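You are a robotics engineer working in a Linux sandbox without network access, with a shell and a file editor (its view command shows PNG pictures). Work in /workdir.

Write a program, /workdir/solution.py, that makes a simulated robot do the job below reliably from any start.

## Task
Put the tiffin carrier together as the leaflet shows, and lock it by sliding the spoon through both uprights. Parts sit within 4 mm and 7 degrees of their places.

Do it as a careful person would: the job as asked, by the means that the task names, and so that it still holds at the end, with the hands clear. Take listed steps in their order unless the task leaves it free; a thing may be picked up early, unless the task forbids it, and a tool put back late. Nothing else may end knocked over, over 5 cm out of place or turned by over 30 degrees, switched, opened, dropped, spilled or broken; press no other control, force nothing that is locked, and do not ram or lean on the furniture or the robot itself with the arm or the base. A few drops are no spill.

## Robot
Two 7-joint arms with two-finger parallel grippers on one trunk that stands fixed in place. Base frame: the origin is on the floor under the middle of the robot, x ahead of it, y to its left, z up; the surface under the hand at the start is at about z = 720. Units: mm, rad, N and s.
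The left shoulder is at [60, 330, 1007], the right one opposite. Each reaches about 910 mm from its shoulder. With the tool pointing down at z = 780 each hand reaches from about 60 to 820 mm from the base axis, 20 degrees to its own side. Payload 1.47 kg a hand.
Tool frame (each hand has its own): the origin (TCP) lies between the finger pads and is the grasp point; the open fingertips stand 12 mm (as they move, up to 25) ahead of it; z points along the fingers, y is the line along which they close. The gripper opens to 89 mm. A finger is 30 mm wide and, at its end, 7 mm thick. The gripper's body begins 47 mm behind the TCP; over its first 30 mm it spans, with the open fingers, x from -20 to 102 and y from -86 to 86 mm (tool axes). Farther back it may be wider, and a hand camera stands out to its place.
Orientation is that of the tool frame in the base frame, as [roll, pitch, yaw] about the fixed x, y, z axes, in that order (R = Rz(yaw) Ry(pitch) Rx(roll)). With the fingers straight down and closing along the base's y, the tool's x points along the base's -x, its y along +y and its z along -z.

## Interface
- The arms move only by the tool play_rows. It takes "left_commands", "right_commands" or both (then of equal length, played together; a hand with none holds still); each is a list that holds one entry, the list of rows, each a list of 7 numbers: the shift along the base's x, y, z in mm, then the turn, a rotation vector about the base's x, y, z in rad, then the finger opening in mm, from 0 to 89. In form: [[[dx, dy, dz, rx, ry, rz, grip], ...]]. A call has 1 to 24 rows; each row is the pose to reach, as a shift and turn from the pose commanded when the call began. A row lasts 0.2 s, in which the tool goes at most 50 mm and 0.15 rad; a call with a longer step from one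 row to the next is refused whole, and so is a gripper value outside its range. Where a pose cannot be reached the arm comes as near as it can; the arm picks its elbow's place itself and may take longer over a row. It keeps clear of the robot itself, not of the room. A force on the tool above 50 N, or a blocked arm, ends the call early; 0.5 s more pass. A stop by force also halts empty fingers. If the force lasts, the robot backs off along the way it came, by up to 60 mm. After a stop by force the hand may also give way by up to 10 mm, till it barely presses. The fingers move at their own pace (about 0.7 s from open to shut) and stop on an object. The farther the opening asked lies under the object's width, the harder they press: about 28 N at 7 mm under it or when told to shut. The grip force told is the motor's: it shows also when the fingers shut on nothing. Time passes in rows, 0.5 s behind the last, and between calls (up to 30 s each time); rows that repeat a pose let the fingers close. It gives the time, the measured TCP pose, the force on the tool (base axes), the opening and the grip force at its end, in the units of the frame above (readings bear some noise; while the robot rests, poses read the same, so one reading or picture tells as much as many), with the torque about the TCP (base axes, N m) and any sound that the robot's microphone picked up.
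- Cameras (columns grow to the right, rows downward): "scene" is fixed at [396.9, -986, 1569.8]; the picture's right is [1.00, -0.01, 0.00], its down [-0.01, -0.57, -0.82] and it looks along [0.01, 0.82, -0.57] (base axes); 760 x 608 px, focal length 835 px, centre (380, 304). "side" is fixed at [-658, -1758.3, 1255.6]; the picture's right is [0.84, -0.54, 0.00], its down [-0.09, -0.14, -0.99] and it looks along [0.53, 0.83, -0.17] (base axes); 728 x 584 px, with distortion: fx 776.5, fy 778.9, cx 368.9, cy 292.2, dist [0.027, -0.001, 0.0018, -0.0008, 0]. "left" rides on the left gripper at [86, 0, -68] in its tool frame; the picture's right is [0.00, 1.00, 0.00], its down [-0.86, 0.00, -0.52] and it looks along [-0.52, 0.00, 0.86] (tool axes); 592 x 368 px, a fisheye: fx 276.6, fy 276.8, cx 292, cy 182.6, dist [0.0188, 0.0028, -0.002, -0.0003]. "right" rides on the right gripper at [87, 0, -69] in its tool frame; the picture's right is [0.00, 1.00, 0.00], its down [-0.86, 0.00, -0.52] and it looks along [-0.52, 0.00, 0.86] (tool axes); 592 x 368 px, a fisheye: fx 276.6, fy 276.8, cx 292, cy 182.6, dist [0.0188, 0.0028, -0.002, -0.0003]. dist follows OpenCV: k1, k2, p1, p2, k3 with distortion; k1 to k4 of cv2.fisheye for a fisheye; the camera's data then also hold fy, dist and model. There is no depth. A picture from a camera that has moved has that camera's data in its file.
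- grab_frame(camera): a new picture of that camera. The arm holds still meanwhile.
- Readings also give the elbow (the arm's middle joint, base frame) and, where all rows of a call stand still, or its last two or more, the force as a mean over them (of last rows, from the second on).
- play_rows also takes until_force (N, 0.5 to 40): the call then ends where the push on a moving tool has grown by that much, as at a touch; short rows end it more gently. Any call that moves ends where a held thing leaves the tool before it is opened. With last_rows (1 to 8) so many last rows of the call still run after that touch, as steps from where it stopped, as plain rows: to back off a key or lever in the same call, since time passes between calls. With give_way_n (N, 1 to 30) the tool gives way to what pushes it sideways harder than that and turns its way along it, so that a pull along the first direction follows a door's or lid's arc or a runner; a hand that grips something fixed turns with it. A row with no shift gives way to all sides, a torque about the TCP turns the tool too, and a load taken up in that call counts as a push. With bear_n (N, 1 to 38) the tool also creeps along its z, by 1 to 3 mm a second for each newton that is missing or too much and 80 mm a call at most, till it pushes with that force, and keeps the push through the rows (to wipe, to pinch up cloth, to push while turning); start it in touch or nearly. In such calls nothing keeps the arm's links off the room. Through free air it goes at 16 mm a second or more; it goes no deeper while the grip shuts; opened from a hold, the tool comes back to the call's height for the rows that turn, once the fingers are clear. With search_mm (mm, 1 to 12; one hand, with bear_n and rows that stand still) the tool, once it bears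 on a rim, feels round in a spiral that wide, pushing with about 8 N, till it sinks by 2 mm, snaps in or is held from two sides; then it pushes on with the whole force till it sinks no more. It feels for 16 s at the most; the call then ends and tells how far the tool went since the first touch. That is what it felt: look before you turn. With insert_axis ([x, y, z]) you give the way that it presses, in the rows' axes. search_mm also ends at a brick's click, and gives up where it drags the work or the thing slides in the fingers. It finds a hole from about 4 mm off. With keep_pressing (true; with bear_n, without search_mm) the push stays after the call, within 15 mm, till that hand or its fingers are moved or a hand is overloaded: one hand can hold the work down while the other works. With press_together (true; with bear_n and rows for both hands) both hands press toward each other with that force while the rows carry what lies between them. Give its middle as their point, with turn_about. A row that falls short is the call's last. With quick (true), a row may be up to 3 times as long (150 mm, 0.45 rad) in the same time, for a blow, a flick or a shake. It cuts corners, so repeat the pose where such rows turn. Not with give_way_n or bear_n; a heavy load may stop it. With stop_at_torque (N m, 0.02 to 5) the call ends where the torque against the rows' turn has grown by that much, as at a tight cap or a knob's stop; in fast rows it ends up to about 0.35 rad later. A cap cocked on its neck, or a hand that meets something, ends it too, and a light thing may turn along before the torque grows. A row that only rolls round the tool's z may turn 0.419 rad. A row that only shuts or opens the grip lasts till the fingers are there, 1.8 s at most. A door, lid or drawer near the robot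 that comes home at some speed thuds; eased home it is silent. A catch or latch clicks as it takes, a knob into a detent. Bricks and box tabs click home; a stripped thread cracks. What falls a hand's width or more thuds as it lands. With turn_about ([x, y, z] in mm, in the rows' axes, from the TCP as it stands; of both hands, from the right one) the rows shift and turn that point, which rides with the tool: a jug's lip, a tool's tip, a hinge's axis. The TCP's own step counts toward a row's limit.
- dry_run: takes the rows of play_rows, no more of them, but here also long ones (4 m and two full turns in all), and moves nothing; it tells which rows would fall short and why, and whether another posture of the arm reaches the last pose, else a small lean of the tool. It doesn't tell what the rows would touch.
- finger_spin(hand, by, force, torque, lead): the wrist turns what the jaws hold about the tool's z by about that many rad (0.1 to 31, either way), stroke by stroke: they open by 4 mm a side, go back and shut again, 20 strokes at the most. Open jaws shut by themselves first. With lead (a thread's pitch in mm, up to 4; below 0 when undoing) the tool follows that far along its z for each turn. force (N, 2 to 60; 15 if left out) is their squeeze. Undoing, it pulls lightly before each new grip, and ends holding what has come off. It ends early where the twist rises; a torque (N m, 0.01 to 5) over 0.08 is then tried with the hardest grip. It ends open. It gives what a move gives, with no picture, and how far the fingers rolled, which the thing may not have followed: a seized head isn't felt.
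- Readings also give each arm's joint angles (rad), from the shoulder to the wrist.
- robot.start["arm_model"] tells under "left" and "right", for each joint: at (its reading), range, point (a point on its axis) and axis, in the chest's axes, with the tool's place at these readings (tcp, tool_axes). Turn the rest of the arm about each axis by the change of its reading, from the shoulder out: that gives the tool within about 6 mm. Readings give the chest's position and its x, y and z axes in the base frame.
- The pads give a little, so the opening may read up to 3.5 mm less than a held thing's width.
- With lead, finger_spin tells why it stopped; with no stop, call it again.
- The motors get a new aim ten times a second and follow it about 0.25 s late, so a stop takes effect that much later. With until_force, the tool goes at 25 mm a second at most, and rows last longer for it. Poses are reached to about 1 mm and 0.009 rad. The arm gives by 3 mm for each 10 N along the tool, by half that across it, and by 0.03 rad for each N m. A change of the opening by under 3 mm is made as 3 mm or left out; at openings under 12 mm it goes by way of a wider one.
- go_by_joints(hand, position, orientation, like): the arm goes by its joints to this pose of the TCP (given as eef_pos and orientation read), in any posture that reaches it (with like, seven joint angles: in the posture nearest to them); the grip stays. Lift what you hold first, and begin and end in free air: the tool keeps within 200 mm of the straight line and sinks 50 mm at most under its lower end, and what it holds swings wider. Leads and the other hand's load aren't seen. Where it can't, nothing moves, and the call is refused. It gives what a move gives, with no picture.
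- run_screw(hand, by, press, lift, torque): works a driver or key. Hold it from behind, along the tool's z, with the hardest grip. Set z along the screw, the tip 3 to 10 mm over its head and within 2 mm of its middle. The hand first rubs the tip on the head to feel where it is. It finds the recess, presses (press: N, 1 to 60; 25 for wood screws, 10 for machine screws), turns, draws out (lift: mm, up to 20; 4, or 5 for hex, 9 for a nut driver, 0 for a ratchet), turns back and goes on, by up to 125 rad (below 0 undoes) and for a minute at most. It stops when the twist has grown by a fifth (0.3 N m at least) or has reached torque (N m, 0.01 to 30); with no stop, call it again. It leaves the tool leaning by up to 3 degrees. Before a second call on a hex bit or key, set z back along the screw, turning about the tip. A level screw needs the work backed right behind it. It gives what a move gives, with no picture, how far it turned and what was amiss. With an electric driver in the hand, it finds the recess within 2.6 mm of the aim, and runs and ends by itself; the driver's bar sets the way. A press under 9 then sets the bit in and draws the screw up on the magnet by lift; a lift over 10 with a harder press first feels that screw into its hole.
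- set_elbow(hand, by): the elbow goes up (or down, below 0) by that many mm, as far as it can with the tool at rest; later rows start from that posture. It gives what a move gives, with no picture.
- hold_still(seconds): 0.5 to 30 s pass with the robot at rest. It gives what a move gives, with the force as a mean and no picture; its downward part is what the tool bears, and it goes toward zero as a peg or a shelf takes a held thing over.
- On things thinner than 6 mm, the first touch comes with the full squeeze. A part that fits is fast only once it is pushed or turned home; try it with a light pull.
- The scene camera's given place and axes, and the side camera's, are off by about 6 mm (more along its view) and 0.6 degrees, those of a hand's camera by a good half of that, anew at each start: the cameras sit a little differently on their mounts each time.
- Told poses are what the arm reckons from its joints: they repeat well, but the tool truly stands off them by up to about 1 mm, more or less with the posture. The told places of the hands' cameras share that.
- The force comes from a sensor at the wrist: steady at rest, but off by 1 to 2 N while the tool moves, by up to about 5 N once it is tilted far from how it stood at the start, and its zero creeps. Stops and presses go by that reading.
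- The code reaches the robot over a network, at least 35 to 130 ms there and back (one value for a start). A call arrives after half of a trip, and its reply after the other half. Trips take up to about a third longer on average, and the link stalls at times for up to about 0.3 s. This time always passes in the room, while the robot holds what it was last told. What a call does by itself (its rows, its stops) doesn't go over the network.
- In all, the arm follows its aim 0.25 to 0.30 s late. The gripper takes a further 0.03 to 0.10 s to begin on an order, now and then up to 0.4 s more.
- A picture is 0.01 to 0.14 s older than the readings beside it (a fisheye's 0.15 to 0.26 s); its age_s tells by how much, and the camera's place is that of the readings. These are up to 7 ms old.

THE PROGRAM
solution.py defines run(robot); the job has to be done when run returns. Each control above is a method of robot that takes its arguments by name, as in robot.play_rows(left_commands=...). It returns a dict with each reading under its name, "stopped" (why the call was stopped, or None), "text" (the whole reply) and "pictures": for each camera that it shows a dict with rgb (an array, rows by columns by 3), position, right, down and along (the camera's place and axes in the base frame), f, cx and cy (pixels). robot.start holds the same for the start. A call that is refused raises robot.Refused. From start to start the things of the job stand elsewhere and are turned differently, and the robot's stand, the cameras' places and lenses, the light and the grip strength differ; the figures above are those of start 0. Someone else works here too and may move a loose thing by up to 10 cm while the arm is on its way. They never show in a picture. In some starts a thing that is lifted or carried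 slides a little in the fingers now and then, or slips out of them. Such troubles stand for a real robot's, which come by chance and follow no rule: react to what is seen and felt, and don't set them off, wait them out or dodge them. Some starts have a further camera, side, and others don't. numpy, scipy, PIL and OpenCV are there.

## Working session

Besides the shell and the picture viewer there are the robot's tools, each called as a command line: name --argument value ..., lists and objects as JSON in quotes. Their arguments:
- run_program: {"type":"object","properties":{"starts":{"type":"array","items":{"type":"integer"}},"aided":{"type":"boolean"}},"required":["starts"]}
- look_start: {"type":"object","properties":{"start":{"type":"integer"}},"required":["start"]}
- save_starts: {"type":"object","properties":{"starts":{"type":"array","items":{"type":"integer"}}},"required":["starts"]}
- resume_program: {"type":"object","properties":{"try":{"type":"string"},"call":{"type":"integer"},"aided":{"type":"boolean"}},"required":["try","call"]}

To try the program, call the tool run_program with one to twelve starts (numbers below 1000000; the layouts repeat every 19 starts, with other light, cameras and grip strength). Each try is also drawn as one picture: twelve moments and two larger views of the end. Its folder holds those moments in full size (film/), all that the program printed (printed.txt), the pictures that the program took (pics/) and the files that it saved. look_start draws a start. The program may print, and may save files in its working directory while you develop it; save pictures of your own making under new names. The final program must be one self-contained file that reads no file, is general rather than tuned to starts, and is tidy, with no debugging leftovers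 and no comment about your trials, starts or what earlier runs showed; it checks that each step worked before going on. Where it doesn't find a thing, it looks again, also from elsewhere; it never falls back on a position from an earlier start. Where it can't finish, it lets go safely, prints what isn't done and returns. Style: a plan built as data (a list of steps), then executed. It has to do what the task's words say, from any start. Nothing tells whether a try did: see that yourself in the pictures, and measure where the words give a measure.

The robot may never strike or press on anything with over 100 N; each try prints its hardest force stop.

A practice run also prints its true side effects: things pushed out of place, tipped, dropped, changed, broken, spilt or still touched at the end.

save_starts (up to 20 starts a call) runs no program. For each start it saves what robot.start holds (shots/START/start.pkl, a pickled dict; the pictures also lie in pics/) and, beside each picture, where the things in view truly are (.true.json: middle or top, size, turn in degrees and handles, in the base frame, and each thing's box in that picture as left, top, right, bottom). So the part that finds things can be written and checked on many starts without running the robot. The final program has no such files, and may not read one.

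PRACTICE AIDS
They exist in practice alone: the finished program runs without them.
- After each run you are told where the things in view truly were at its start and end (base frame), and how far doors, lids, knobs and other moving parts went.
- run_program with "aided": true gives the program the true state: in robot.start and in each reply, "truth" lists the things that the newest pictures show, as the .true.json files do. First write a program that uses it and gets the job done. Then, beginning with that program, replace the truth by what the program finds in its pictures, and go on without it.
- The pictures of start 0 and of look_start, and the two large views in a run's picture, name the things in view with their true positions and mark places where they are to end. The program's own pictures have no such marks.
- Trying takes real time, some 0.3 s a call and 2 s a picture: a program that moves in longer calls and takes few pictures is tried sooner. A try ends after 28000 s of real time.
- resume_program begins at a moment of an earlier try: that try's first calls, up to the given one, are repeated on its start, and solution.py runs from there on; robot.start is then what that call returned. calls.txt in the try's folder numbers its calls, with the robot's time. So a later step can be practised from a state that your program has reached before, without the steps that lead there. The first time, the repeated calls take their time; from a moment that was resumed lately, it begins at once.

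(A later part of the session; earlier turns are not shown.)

run_program --starts '[1,2,3,4,6,8,9,10,13,14,16,25]' --aided true

```text
start 1: the program ran to its end; ended at 46 s after 25 calls; force stops 0; side effects: none; picture: runs/008_start1/film.png
truly, at the start (base frame, mm): tiffin frame middle [501.0, 103.0, 819.0], turned 149.0 degrees; deep tiffin tin middle [478.0, 272.0, 751.0], turned 75.0 degrees; medium tiffin tin middle [521.0, -256.0, 746.0], turned 128.0 degrees; shallow tiffin tin middle [479.0, 504.0, 741.0], turned 176.0 degrees; tiffin lid middle [421.0, -49.0, 733.0], turned 89.0 degrees; tiffin handle middle [574.0, -63.0, 756.0], turned -156.0 degrees; tiffin spoon middle [630.0, 251.0, 744.0], turned -90.0 degrees; leaflet middle [805.0, -202.0, 853.0], turned -85.0 degrees
truly, at the end (base frame, mm): tiffin frame middle [501.0, 103.0, 819.0], turned 149.0 degrees; deep tiffin tin middle [478.0, 272.0, 751.0], turned 75.0 degrees; medium tiffin tin middle [521.0, -256.0, 746.0], turned 128.0 degrees; shallow tiffin tin middle [479.0, 504.0, 741.0], turned 176.0 degrees; tiffin lid middle [421.0, -49.0, 733.0], turned 89.0 degrees; tiffin handle middle [574.0, -63.0, 756.0], turned -156.0 degrees; tiffin spoon middle [630.0, 251.0, 744.0], turned -90.0 degrees
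dry False
dry False
dry False

start 2: the program ran to its end; ended at 47 s after 25 calls; force stops 0; side effects: none; picture: runs/008_start2/film.png
truly, at the start (base frame, mm): tiffin frame middle [332.0, 53.0, 819.0], turned -74.0 degrees; deep tiffin tin middle [352.0, 224.0, 751.0], turned 155.0 degrees; medium tiffin tin middle [533.0, -339.0, 746.0], turned -29.0 degrees; shallow tiffin tin middle [354.0, 486.0, 741.0], turned -124.0 degrees; tiffin lid middle [317.0, -100.0, 733.0], turned -82.0 degrees; tiffin handle middle [470.0, 17.0, 756.0], turned 76.0 degrees; tiffin spoon middle [530.0, 201.0, 744.0], turned -90.0 degrees; leaflet middle [760.0, -140.0, 853.0], turned -93.0 degrees
truly, at the end (base frame, mm): tiffin frame middle [332.0, 53.0, 819.0], turned -74.0 degrees; deep tiffin tin middle [352.0, 224.0, 751.0], turned 155.0 degrees; medium tiffin tin middle [533.0, -339.0, 746.0], turned -29.0 degrees; shallow tiffin tin middle [354.0, 486.0, 741.0], turned -124.0 degrees; tiffin lid middle [317.0, -100.0, 733.0], turned -82.0 degrees; tiffin handle middle [470.0, 17.0, 756.0], turned 76.0 degrees; tiffin spoon middle [530.0, 201.0, 744.0], turned -90.0 degrees
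dry False
dry False
dry False

start 3: the program ran to its end; ended at 46 s after 25 calls; force stops 0; side effects: none; picture: runs/008_start3/film.png
truly, at the start (base frame, mm): tiffin frame middle [338.0, 224.0, 819.0], turned -27.0 degrees; deep tiffin tin middle [344.0, 503.0, 751.0], turned -82.0 degrees; medium tiffin tin middle [481.0, -216.0, 746.0], turned -122.0 degrees; shallow tiffin tin middle [496.0, 627.0, 741.0], turned -179.0 degrees; tiffin lid middle [451.0, 50.0, 733.0], turned -109.0 degrees; tiffin handle middle [668.0, 272.0, 756.0], turned 36.0 degrees; tiffin spoon middle [530.0, 351.0, 744.0], turned -90.0 degrees; leaflet middle [731.0, -70.0, 853.0], turned -94.0 degrees
truly, at the end (base frame, mm): tiffin frame middle [338.0, 224.0, 819.0], turned -27.0 degrees; deep tiffin tin middle [344.0, 503.0, 751.0], turned -82.0 degrees; medium tiffin tin middle [481.0, -216.0, 746.0], turned -122.0 degrees; shallow tiffin tin middle [496.0, 627.0, 741.0], turned -179.0 degrees; tiffin lid middle [451.0, 50.0, 733.0], turned -109.0 degrees; tiffin handle middle [668.0, 272.0, 756.0], turned 36.0 degrees; tiffin spoon middle [530.0, 351.0, 744.0], turned -90.0 degrees
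dry False
dry False
dry False

start 4: the program ran to its end; ended at 47 s after 25 calls; force stops 0; side effects: none; picture: runs/008_start4/film.png
truly, at the start (base frame, mm): tiffin frame middle [397.0, 42.0, 819.0], turned 78.0 degrees; deep tiffin tin middle [316.0, 201.0, 751.0], turned -177.0 degrees; medium tiffin tin middle [425.0, -351.0, 746.0], turned -15.0 degrees; shallow tiffin tin middle [470.0, 402.0, 741.0], turned 101.0 degrees; tiffin lid middle [326.0, -173.0, 733.0], turned -81.0 degrees; tiffin handle middle [492.0, -133.0, 756.0], turned -42.0 degrees; tiffin spoon middle [530.0, 151.0, 744.0], turned -90.0 degrees; leaflet middle [735.0, -270.0, 853.0], turned -80.0 degrees
truly, at the end (base frame, mm): tiffin frame middle [397.0, 42.0, 819.0], turned 78.0 degrees; deep tiffin tin middle [316.0, 201.0, 751.0], turned -177.0 degrees; medium tiffin tin middle [425.0, -351.0, 746.0], turned -15.0 degrees; shallow tiffin tin middle [470.0, 402.0, 741.0], turned 101.0 degrees; tiffin lid middle [326.0, -173.0, 733.0], turned -81.0 degrees; tiffin handle middle [492.0, -133.0, 756.0], turned -42.0 degrees; tiffin spoon middle [530.0, 151.0, 744.0], turned -90.0 degrees
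dry False
dry False
dry False

start 6: the program ran to its end; ended at 56 s after 27 calls; force stops 0; side effects: none; picture: runs/008_start6/film.png
truly, at the start (base frame, mm): tiffin frame middle [540.0, 225.0, 819.0], turned -43.0 degrees; deep tiffin tin middle [570.0, 419.0, 751.0], turned 15.0 degrees; medium tiffin tin middle [646.0, -301.0, 746.0], turned -47.0 degrees; shallow tiffin tin middle [878.0, 177.0, 741.0], turned -108.0 degrees; tiffin lid middle [506.0, -26.0, 733.0], turned 84.0 degrees; tiffin handle middle [664.0, 61.0, 756.0], turned -19.0 degrees; tiffin spoon middle [730.0, 251.0, 744.0], turned -90.0 degrees
truly, at the end (base frame, mm): tiffin frame middle [540.0, 225.0, 819.0], turned -43.0 degrees; deep tiffin tin middle [570.0, 419.0, 751.0], turned 15.0 degrees; medium tiffin tin middle [646.0, -301.0, 746.0], turned -47.0 degrees; shallow tiffin tin middle [878.0, 177.0, 741.0], turned -108.0 degrees; tiffin lid middle [506.0, -26.0, 733.0], turned 84.0 degrees; tiffin handle middle [664.0, 61.0, 756.0], turned -19.0 degrees; tiffin spoon middle [730.0, 251.0, 744.0], turned -90.0 degrees
dry False
dry False
dry False
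dry False

start 8: the program ran to its end; ended at 47 s after 25 calls; force stops 0; side effects: none; picture: runs/008_start8/film.png
truly, at the start (base frame, mm): tiffin frame middle [282.0, 151.0, 819.0], turned -178.0 degrees; deep tiffin tin middle [274.0, 359.0, 751.0], turned 74.0 degrees; medium tiffin tin middle [333.0, -172.0, 746.0], turned 148.0 degrees; shallow tiffin tin middle [319.0, 579.0, 741.0], turned 124.0 degrees; tiffin lid middle [385.0, -5.0, 733.0], turned -95.0 degrees; tiffin handle middle [540.0, 103.0, 756.0], turned 97.0 degrees; tiffin spoon middle [530.0, 351.0, 744.0], turned -90.0 degrees
truly, at the end (base frame, mm): tiffin frame middle [282.0, 151.0, 819.0], turned -178.0 degrees; deep tiffin tin middle [274.0, 359.0, 751.0], turned 74.0 degrees; medium tiffin tin middle [333.0, -172.0, 746.0], turned 148.0 degrees; shallow tiffin tin middle [319.0, 579.0, 741.0], turned 124.0 degrees; tiffin lid middle [385.0, -5.0, 733.0], turned -95.0 degrees; tiffin handle middle [540.0, 103.0, 756.0], turned 97.0 degrees; tiffin spoon middle [530.0, 351.0, 744.0], turned -90.0 degrees
dry False
dry False
dry False

start 9: the program ran to its end; ended at 54 s after 26 calls; force stops 0; side effects: none; picture: runs/008_start9/film.png
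truly, at the start (base frame, mm): tiffin frame middle [557.0, -148.0, 819.0], turned -90.0 degrees; deep tiffin tin middle [426.0, 137.0, 751.0], turned -147.0 degrees; medium tiffin tin middle [617.0, -327.0, 746.0], turned 62.0 degrees; shallow tiffin tin middle [616.0, 391.0, 741.0], turned -154.0 degrees; tiffin lid middle [413.0, -38.0, 733.0], turned -172.0 degrees; tiffin handle middle [586.0, -4.0, 756.0], turned 57.0 degrees; tiffin spoon middle [630.0, 201.0, 744.0], turned -90.0 degrees
truly, at the end (base frame, mm): tiffin frame middle [557.0, -148.0, 819.0], turned -90.0 degrees; deep tiffin tin middle [426.0, 137.0, 751.0], turned -147.0 degrees; medium tiffin tin middle [617.0, -327.0, 746.0], turned 62.0 degrees; shallow tiffin tin middle [616.0, 391.0, 741.0], turned -154.0 degrees; tiffin lid middle [413.0, -38.0, 733.0], turned -172.0 degrees; tiffin handle middle [586.0, -4.0, 756.0], turned 57.0 degrees; tiffin spoon middle [630.0, 201.0, 744.0], turned -90.0 degrees
dry False
dry False
dry False

start 10: the program ran to its end; ended at 47 s after 25 calls; force stops 0; side effects: none; picture: runs/008_start10/film.png
truly, at the start (base frame, mm): tiffin frame middle [427.0, 144.0, 819.0], turned -13.0 degrees; deep tiffin tin middle [397.0, 338.0, 751.0], turned -89.0 degrees; medium tiffin tin middle [423.0, -200.0, 746.0], turned -176.0 degrees; shallow tiffin tin middle [533.0, 365.0, 741.0], turned 101.0 degrees; tiffin lid middle [474.0, -50.0, 733.0], turned 178.0 degrees; tiffin handle middle [608.0, -56.0, 756.0], turned 66.0 degrees; tiffin spoon middle [630.0, 251.0, 744.0], turned -90.0 degrees; leaflet middle [811.0, -75.0, 853.0], turned -81.0 degrees
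truly, at the end (base frame, mm): tiffin frame middle [427.0, 144.0, 819.0], turned -13.0 degrees; deep tiffin tin middle [397.0, 338.0, 751.0], turned -89.0 degrees; medium tiffin tin middle [423.0, -200.0, 746.0], turned -176.0 degrees; shallow tiffin tin middle [533.0, 365.0, 741.0], turned 101.0 degrees; tiffin lid middle [474.0, -50.0, 733.0], turned 178.0 degrees; tiffin handle middle [608.0, -56.0, 756.0], turned 66.0 degrees; tiffin spoon middle [630.0, 251.0, 744.0], turned -90.0 degrees
dry False
dry False
dry False

start 13: the program ran to its end; ended at 47 s after 25 calls; force stops 0; side effects: none; picture: runs/008_start13/film.png
truly, at the start (base frame, mm): tiffin frame middle [492.0, 95.0, 819.0], turned 65.0 degrees; deep tiffin tin middle [393.0, 281.0, 751.0], turned -3.0 degrees; medium tiffin tin middle [330.0, -250.0, 746.0], turned -80.0 degrees; shallow tiffin tin middle [554.0, 495.0, 741.0], turned -67.0 degrees; tiffin lid middle [349.0, -88.0, 733.0], turned 112.0 degrees; tiffin handle middle [551.0, -69.0, 756.0], turned -116.0 degrees; tiffin spoon middle [580.0, 301.0, 744.0], turned -90.0 degrees
truly, at the end (base frame, mm): tiffin frame middle [492.0, 95.0, 819.0], turned 65.0 degrees; deep tiffin tin middle [393.0, 281.0, 751.0], turned -3.0 degrees; medium tiffin tin middle [330.0, -250.0, 746.0], turned -80.0 degrees; shallow tiffin tin middle [554.0, 495.0, 741.0], turned -67.0 degrees; tiffin lid middle [349.0, -88.0, 733.0], turned 112.0 degrees; tiffin handle middle [551.0, -69.0, 756.0], turned -116.0 degrees; tiffin spoon middle [580.0, 301.0, 744.0], turned -90.0 degrees
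dry False
dry False
dry False

start 14: the program ran to its end; ended at 46 s after 25 calls; force stops 0; side effects: none; picture: runs/008_start14/film.png
truly, at the start (base frame, mm): tiffin frame middle [372.0, 110.0, 819.0], turned 30.0 degrees; deep tiffin tin middle [324.0, 428.0, 751.0], turned -85.0 degrees; medium tiffin tin middle [481.0, -301.0, 746.0], turned 44.0 degrees; shallow tiffin tin middle [607.0, 425.0, 741.0], turned 179.0 degrees; tiffin lid middle [402.0, -74.0, 733.0], turned -61.0 degrees; tiffin handle middle [570.0, 75.0, 756.0], turned -11.0 degrees; tiffin spoon middle [580.0, 251.0, 744.0], turned -90.0 degrees
truly, at the end (base frame, mm): tiffin frame middle [372.0, 110.0, 819.0], turned 30.0 degrees; deep tiffin tin middle [324.0, 428.0, 751.0], turned -85.0 degrees; medium tiffin tin middle [481.0, -301.0, 746.0], turned 44.0 degrees; shallow tiffin tin middle [607.0, 425.0, 741.0], turned 179.0 degrees; tiffin lid middle [402.0, -74.0, 733.0], turned -61.0 degrees; tiffin handle middle [570.0, 75.0, 756.0], turned -11.0 degrees; tiffin spoon middle [580.0, 251.0, 744.0], turned -90.0 degrees
dry False
dry False
dry False

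start 16: the program ran to its end; ended at 47 s after 25 calls; force stops 0; side effects: none; picture: runs/008_start16/film.png
truly, at the start (base frame, mm): tiffin frame middle [415.0, 8.0, 819.0], turned -47.0 degrees; deep tiffin tin middle [404.0, 190.0, 751.0], turned -106.0 degrees; medium tiffin tin middle [358.0, -387.0, 746.0], turned 174.0 degrees; shallow tiffin tin middle [386.0, 443.0, 741.0], turned 73.0 degrees; tiffin lid middle [349.0, -157.0, 733.0], turned 29.0 degrees; tiffin handle middle [504.0, -159.0, 756.0], turned 0.0 degrees; tiffin spoon middle [530.0, 201.0, 744.0], turned -90.0 degrees; leaflet middle [708.0, -286.0, 853.0], turned -85.0 degrees
truly, at the end (base frame, mm): tiffin frame middle [415.0, 8.0, 819.0], turned -47.0 degrees; deep tiffin tin middle [404.0, 190.0, 751.0], turned -106.0 degrees; medium tiffin tin middle [358.0, -387.0, 746.0], turned 174.0 degrees; shallow tiffin tin middle [386.0, 443.0, 741.0], turned 73.0 degrees; tiffin lid middle [349.0, -157.0, 733.0], turned 29.0 degrees; tiffin handle middle [504.0, -159.0, 756.0], turned 0.0 degrees; tiffin spoon middle [530.0, 201.0, 744.0], turned -90.0 degrees
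dry False
dry False
dry False

start 25: the program ran to its end; ended at 47 s after 25 calls; force stops 0; side effects: none; picture: runs/008_start25/film.png
truly, at the start (base frame, mm): tiffin frame middle [540.0, 225.0, 819.0], turned -43.0 degrees; deep tiffin tin middle [570.0, 419.0, 751.0], turned 15.0 degrees; medium tiffin tin middle [646.0, -301.0, 746.0], turned -47.0 degrees; shallow tiffin tin middle [878.0, 177.0, 741.0], turned -108.0 degrees; tiffin lid middle [506.0, -26.0, 733.0], turned 84.0 degrees; tiffin handle middle [664.0, 61.0, 756.0], turned -19.0 degrees; tiffin spoon middle [730.0, 251.0, 744.0], turned -90.0 degrees
truly, at the end (base frame, mm): tiffin frame middle [540.0, 225.0, 819.0], turned -43.0 degrees; deep tiffin tin middle [570.0, 419.0, 751.0], turned 15.0 degrees; medium tiffin tin middle [646.0, -301.0, 746.0], turned -47.0 degrees; shallow tiffin tin middle [878.0, 177.0, 741.0], turned -108.0 degrees; tiffin lid middle [506.0, -26.0, 733.0], turned 84.0 degrees; tiffin handle middle [664.0, 61.0, 756.0], turned -19.0 degrees; tiffin spoon middle [730.0, 251.0, 744.0], turned -90.0 degrees
dry False
dry False
dry False
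```

```bash
cd /workdir; ls; ls src dev runs; cat src/a_geometry.py
```

```text
dev
pics
runs
shots
solution.py
src
start0
dev:
ba.pkl
ba.py
base.py
build.sh
cam.py
mont.py
phys.py
vis.py

runs:
002_start0
003_start0
004_start0
005_start0
005_start12
007_start0
008_start1
008_start10
008_start13
008_start14
008_start16
008_start2
008_start25
008_start3
008_start4
008_start6
008_start8
008_start9

src:
a_geometry.py
b_vision.py
c_parts.py
d_hand.py
"""Assemble a three-tier tiffin carrier and lock it with its spoon.

PLAN lists the leaflet's steps. Every part is found by fitting an edge model of
it to pictures of the hand cameras, which calibrate themselves on the fingers and
the parts. One arm works at a time. A part's pose in the fingers is measured anew
at each stage of its way, and each step is checked before the next one begins.

Units are mm, rad and N. A pose is a 4 x 4 matrix.
"""
import itertools
from dataclasses import dataclass

import cv2
import numpy as np
from numpy.linalg import inv, norm
from scipy.spatial.transform import Rotation

TABLE = 720.0                           # height of the table top
UP = np.array([0.0, 0.0, 1.0])


class Setback(Exception):
    """Something went otherwise than planned; the step may be tried again."""


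# ---------------------------------------------------------------- geometry

def unit(v):
    return v / (norm(v, axis=-1, keepdims=True) + 1e-12)


def wrap(angle, period=2 * np.pi):
    return (angle + period / 2) % period - period / 2


def pose(shift=(0, 0, 0), turn=(0, 0, 0)):
    T = np.eye(4)
    T[:3, :3] = Rotation.from_rotvec(turn).as_matrix()
    T[:3, 3] = shift
    return T


def level(position, yaw=0.0):
    return pose(position, (0, 0, yaw))


def pointing_down(position, yaw, lean=0.0):
    """Tool pose with the camera's side toward yaw; lean tips the fingers toward that side."""
    return level(position, yaw) @ pose(turn=(np.pi, 0, 0)) @ pose(turn=(0, lean, 0))


def apply(T, points):
    return points @ T[:3, :3].T + T[:3, 3]


def rotvec(R):
    return Rotation.from_matrix(R[:3, :3]).as_rotvec()


def yaw_of(T):
    return np.arctan2(T[1, 0], T[0, 0])


def tilt_of(T):
    return np.arccos(np.clip(T[2, 2], -1, 1))


def raised(T, height):
    return pose(height * UP) @ T


def at_height(T, z):
    return raised(T, z - T[2, 3])


def gap(A, B):
    return norm(A[:3, 3] - B[:3, 3])


def nudged(T, step):
    """T shifted by step[:3] and turned about its own origin by step[3:], in base axes."""
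    out = pose(T[:3, 3] + step[:3], step[3:])
    out[:3, :3] = out[:3, :3] @ T[:3, :3]
    return out


def difference(A, B):
    """The step that nudges B onto A."""
    return np.r_[A[:3, 3] - B[:3, 3], rotvec(A[:3, :3] @ B[:3, :3].T)]


# ---------------------------------------------------------------- edge models

class Shape:
    """A thing's edges, as sample points, and the simple solids that hide what lies behind it.

    A sample has a point, a tangent and either the normals of the two faces that meet
    there or, on a round body, the radius by which the outline stands off the point.
    Key samples are those that tell how the thing is turned.
    """

    def __init__(self, spacing=2.0):
        self.spacing = spacing
        self.key = False
        self.samples = np.zeros((0, 14))
        self.solids = np.zeros((0, 9))

    def add(self, points, tangents, face_a=0, face_b=0, radius=0):
        rows = np.zeros((len(points), 14))
        rows[:, 0:3], rows[:, 3:6], rows[:, 6:9], rows[:, 9:12] = points, tangents, face_a, face_b
        rows[:, 12], rows[:, 13] = radius, self.key
        self.samples = np.vstack([self.samples, rows])

    def line(self, a, b, face_a=0, face_b=0, radius=0):
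        a, b = np.array(a, float), np.array(b, float)
        count = max(1, int(norm(b - a) / self.spacing - 0.3))
        self.add(np.linspace(a, b, count + 2)[1:-1], unit(b - a), face_a, face_b, radius)

    def rod(self, a, b, radius):
        self.line(a, b, radius=radius)
        self.line(a, b, radius=-radius)

    def ring(self, radius, z, facing=1, outward=1):
        angles = np.linspace(0, 2 * np.pi, int(12 + 1.6 * radius), endpoint=False)
        out = np.column_stack([np.cos(angles), np.sin(angles), 0 * angles])
        self.add(radius * out + z * UP, np.cross(UP, out), outward * out, facing * UP)

    def plate(self, corners, low, high, axes=(0, 1, 2), skip=(), hole=False):
        """The edges of both faces of a convex polygon that is extruded from low to high."""
        basis, corners = np.eye(3)[list(axes)], np.array(corners, float)
        for i, (a, b) in enumerate(zip(corners, np.roll(corners, -1, 0))):
            if i in skip:
                continue
            side = unit(np.array([b[1] - a[1], a[0] - b[0]]))
            side *= np.sign(side @ (a - corners.mean(0))) * (-1 if hole else 1)
            for h, facing in ((low, np.sign(low - high)), (high, np.sign(high - low))):
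                self.line(np.r_[a, h] @ basis, np.r_[b, h] @ basis, np.r_[side, 0] @ basis, facing * basis[2])

    def slotted(self, outer, slot, low, high, axes=(0, 1, 2), skip=(3,)):
        """A strip with a slot in it; outer and slot are (start, end, half width)."""
        for (a, b, w), hole in ((outer, False), (slot, True)):
            self.plate([(a, -w), (b, -w), (b, w), (a, w)], low, high, axes, () if hole else skip, hole)
        basis, (a, b, w) = np.eye(3)[list(axes)], outer
        for u0, u1, v0, v1 in ((a, slot[0], -w, w), (slot[1], b, -w, w), (a, b, slot[2], w), (a, b, -w, -slot[2])):
            self.box(np.array([u0, v0, low]) @ basis, np.array([u1, v1, high]) @ basis)

    def box(self, a, b, rounded=(0, 0, 0)):
        """A solid box, or a cylinder that is round across the two axes marked in rounded."""
        self.solids = np.vstack([self.solids, np.r_[np.minimum(a, b) + 0.15, np.maximum(a, b) - 0.15, rounded]])

    def drum(self, radius, low, high):
        self.box((-radius, -radius, low), (radius, radius, high), (1, 1, 0))

    def hides(self, points, eye):
        """Which points have one of the solids between them and the eye (own frame)."""
        hidden = np.zeros(len(points), bool)
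        ray = eye - points
        ray[np.abs(ray) < 1e-9] = 1e-9
        low, high, rounded = self.solids[:, 0:3], self.solids[:, 3:6], self.solids[:, 6:9]
        near = np.flatnonzero(np.less(*self.crossing(points, ray, low.min(0), high.max(0))))
        p, d = points[near, None], ray[near, None]
        enter, leave = self.crossing(p, d, low, high)
        p, d = (p - (low + high) / 2) * 2 * rounded / (high - low), d * 2 * rounded / (high - low)
        closest = np.clip(-(p * d).sum(-1) / ((d * d).sum(-1) + 1e-12), enter, np.maximum(enter, leave))
        hidden[near] = ((enter < leave) & (norm(p + closest[..., None] * d, axis=-1) < 1)).any(1)
        return hidden

    @staticmethod
    def crossing(start, ray, low, high):
        a, b = (low - start) / ray, (high - start) / ray
        return (np.maximum(np.minimum(a, b).max(-1), 0.4 / norm(ray, axis=-1)),
                np.minimum(np.maximum(a, b).min(-1), 1))

    def outline(self, eye):
        """Points, tangents, weights and key marks of the edges that the eye sees (own frame)."""
        s = self.samples
        toward = unit(eye - s[:, 0:3])
        a, b = (s[:, 6:9] * toward).sum(1), (s[:, 9:12] * toward).sum(1)
        points = s[:, 0:3] + s[:, 12:13] * unit(np.cross(s[:, 3:6], toward))
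        weights = np.where((s[:, 12] != 0) | (a * b < 0), 1.0, np.where(a > 0, 0.3, 0.0))
        shown = np.flatnonzero(weights)
        if len(self.solids):
            shown = shown[~self.hides(points[shown], eye)]
        return points[shown], s[shown, 3:6], weights[shown], s[shown, 13] > 0

    def bulk(self, spacing=12.0):
        """Points that fill the solids, for judging clearance."""
        clouds = []
        for solid in self.solids:
            low, high, rounded = solid[0:3], solid[3:6], solid[6:9]
            axes = [np.linspace(-1, 1, 2 + int(size / spacing)) for size in high - low]
            cloud = np.stack(np.meshgrid(*axes), -1).reshape(-1, 3)
            cloud /= 1 + rounded * (np.maximum(norm(cloud * rounded, axis=1, keepdims=True), 1) - 1)
            clouds.append((low + high) / 2 + cloud * (high - low) / 2)
        return np.vstack(clouds)


# A part's origin is the middle of its foot; x runs through its slots, or toward the spoon's bowl.
UPRIGHT_X, UPRIGHT_TOP, HOLE_Z = 59.5, 198.0, 177.0
BOWL_X, SPOON_TIP_X = 71.7, -94.0


def frame_shape():
    s = Shape()
    s.ring(45.9, 3.4)
    s.ring(45.9, 0, facing=-1)
    s.drum(45.9, 0, 3.4)
    for k in (-1, 1):
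        inner, outer, w = k * 58.2, k * 60.9, 7.85
        s.key = False
        s.plate([(k * 47, -w), (inner, -w), (inner, w), (k * 47, w)], 0, 3.4, skip=(1, 3))
        s.box((k * 40, -w, 0), (inner, w, 3.4))
        s.key = True
        s.slotted((2, 185.9, w), (172.3, 181.7, 5.3), inner, outer, (2, 1, 0), skip=(1, 3))
        s.plate([(185.9, -w), (197.9, -2.9), (197.9, 2.9), (185.9, w)], inner, outer, (2, 1, 0), skip=(3,))
        s.box((inner, -4, 185.9), (outer, 4, 197.9))
    return s


def tin_shape(height):
    s = Shape()
    s.ring(51.9, height)
    s.ring(49.85, height, outward=-1)
    s.ring(51.9, height - 3.5, facing=-1)
    s.ring(51.9, 6.7, facing=-1)
    s.rod((0, 0, 6), (0, 0, height - 5), 51.9)
    s.drum(51.9, 6.7, height - 0.4)
    s.key = True
    for k in (-1, 1):
        s.slotted((k * 52, k * 66, 12.4), (k * 55.9, k * 63.2, 9.65), height - 15.6, height - 9.3)
    return s


def lid_shape():
    s = Shape()
    s.ring(52.6, 8.6)
    s.ring(52.6, 7, facing=-1)
    s.drum(52.6, 7, 8.6)
    s.key = True
    s.ring(10.5, 25)
    s.ring(8.5, 8.6, facing=-1)
    s.rod((0, 0, 17), (0, 0, 25), 10.5)
    s.drum(10.5, 16, 25)
    s.drum(8.5, 8.6, 16)
    return s


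def handle_shape():
    s = Shape()
    angles = np.arange(24) * np.pi / 12
    out = np.column_stack([0 * angles, np.cos(angles), np.sin(angles)])
    s.rod((-35, 0, 65.1), (35, 0, 65.1), 7.6)
    s.box((-37.7, -7.6, 57.5), (37.7, 7.6, 72.7), (0, 1, 1))
    for k in (-1, 1):
        s.key = False
        s.add(6.8 * out + (k * 37.7, 0, 65.1), np.cross((1, 0, 0), out), out, (k, 0, 0))
        s.plate([(0, -14.2), (k * 48, -14.2), (k * 48, 14.2), (0, 14.2)], 20.5, 22.5, skip=(1, 3))
        s.box((0, -14.2, 20.5), (k * 48, 14.2, 22.5))
        s.box((k * 36.5, -20, 0), (k * 39.5, 20, 20.5))
        s.key = True
        s.slotted((k * 48, k * 67.9, 14.2), (k * 55.9, k * 63.3, 9.6), 20.5, 22.5)
    return s


def spoon_shape():
    """The origin lies on the shaft's axis."""
    s = Shape()
    s.plate([(49, -3.9), (-78, -3.9), (-78, 3.9), (49, 3.9)], -1, 1, skip=(1, 3))
    s.box((-86, -3.9, -1), (52, 3.9, 1))
    s.box((BOWL_X - 19, -12, -4), (BOWL_X + 19, 12, 0), (1, 1, 0))
    s.key = True
    angles = np.linspace(-2.7, 2.7, 40)
    c, n = np.cos(angles), np.sin(angles)
    s.add(np.column_stack([BOWL_X + 21 * c, 14.1 * n, 1 + 0 * c]),
          unit(np.column_stack([-21 * n, 14.1 * c, 0 * c])), radius=0.01)
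    s.spacing = 0.8
    s.plate([(-78, -3.9), (-86, -3.9), (SPOON_TIP_X, -2.2), (SPOON_TIP_X, 2.2), (-86, 3.9), (-78, 3.9)],
            -1, 1, skip=(5,))
    return s


def finger_tip(opening):
    """How far the fingertips stand ahead of the TCP."""
    return np.interp(opening, (0, 20, 50, 70, 89), (23.8, 24.8, 22.8, 18.7, 12.0))


def hand_shape(opening, camera=False):
    """The gripper's solids in the tool frame."""
    s, half, tip = Shape(), opening / 2, finger_tip(opening)
    for k in (-1, 1):
        s.box((-17, k * (half - 0.5), tip - 14), (16, k * (half + 8.5), tip))
        s.box((-17, k * (half - 0.5), tip - 48), (16, k * (half + 15), tip - 12))
        s.box((-17, k * min(half - 1, 12), -50), (17, k * (half + 24), tip - 36))
        s.box((-17, k * half, -62), (17, k * (half + 44), tip - 48))
    s.box((-26, -58, -80), (26, 58, -44))
    if camera:
        s.box((-40, -60, -190), (40, 60, -75))
        s.box((-75, -28, -160), (-40, 28, -80))
        s.box((68, -18, -100), (104, 18, -47))
        s.box((40, -12, -150), (90, 12, -80))
    return s


def open_fingers_shape():
    """Straight outlines of the fully open fingers, as the hand's own camera sees them."""
    s = Shape(1.0)
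    for k in (-1, 1):
        for a, b in (((-12, 45.5, 12.23), (11, 45.5, 12.23)), ((-16.58, 45.5, 10), (-16.58, 45.5, -18)),
                     ((14.82, 52.25, 9.7), (14.82, 52.25, -0.3)), ((14.82, 48, 10.68), (14.82, 52, 10.68))):
            s.line(np.multiply(a, (1, k, 1)), np.multiply(b, (1, k, 1)), radius=1e-6)
    return s
```

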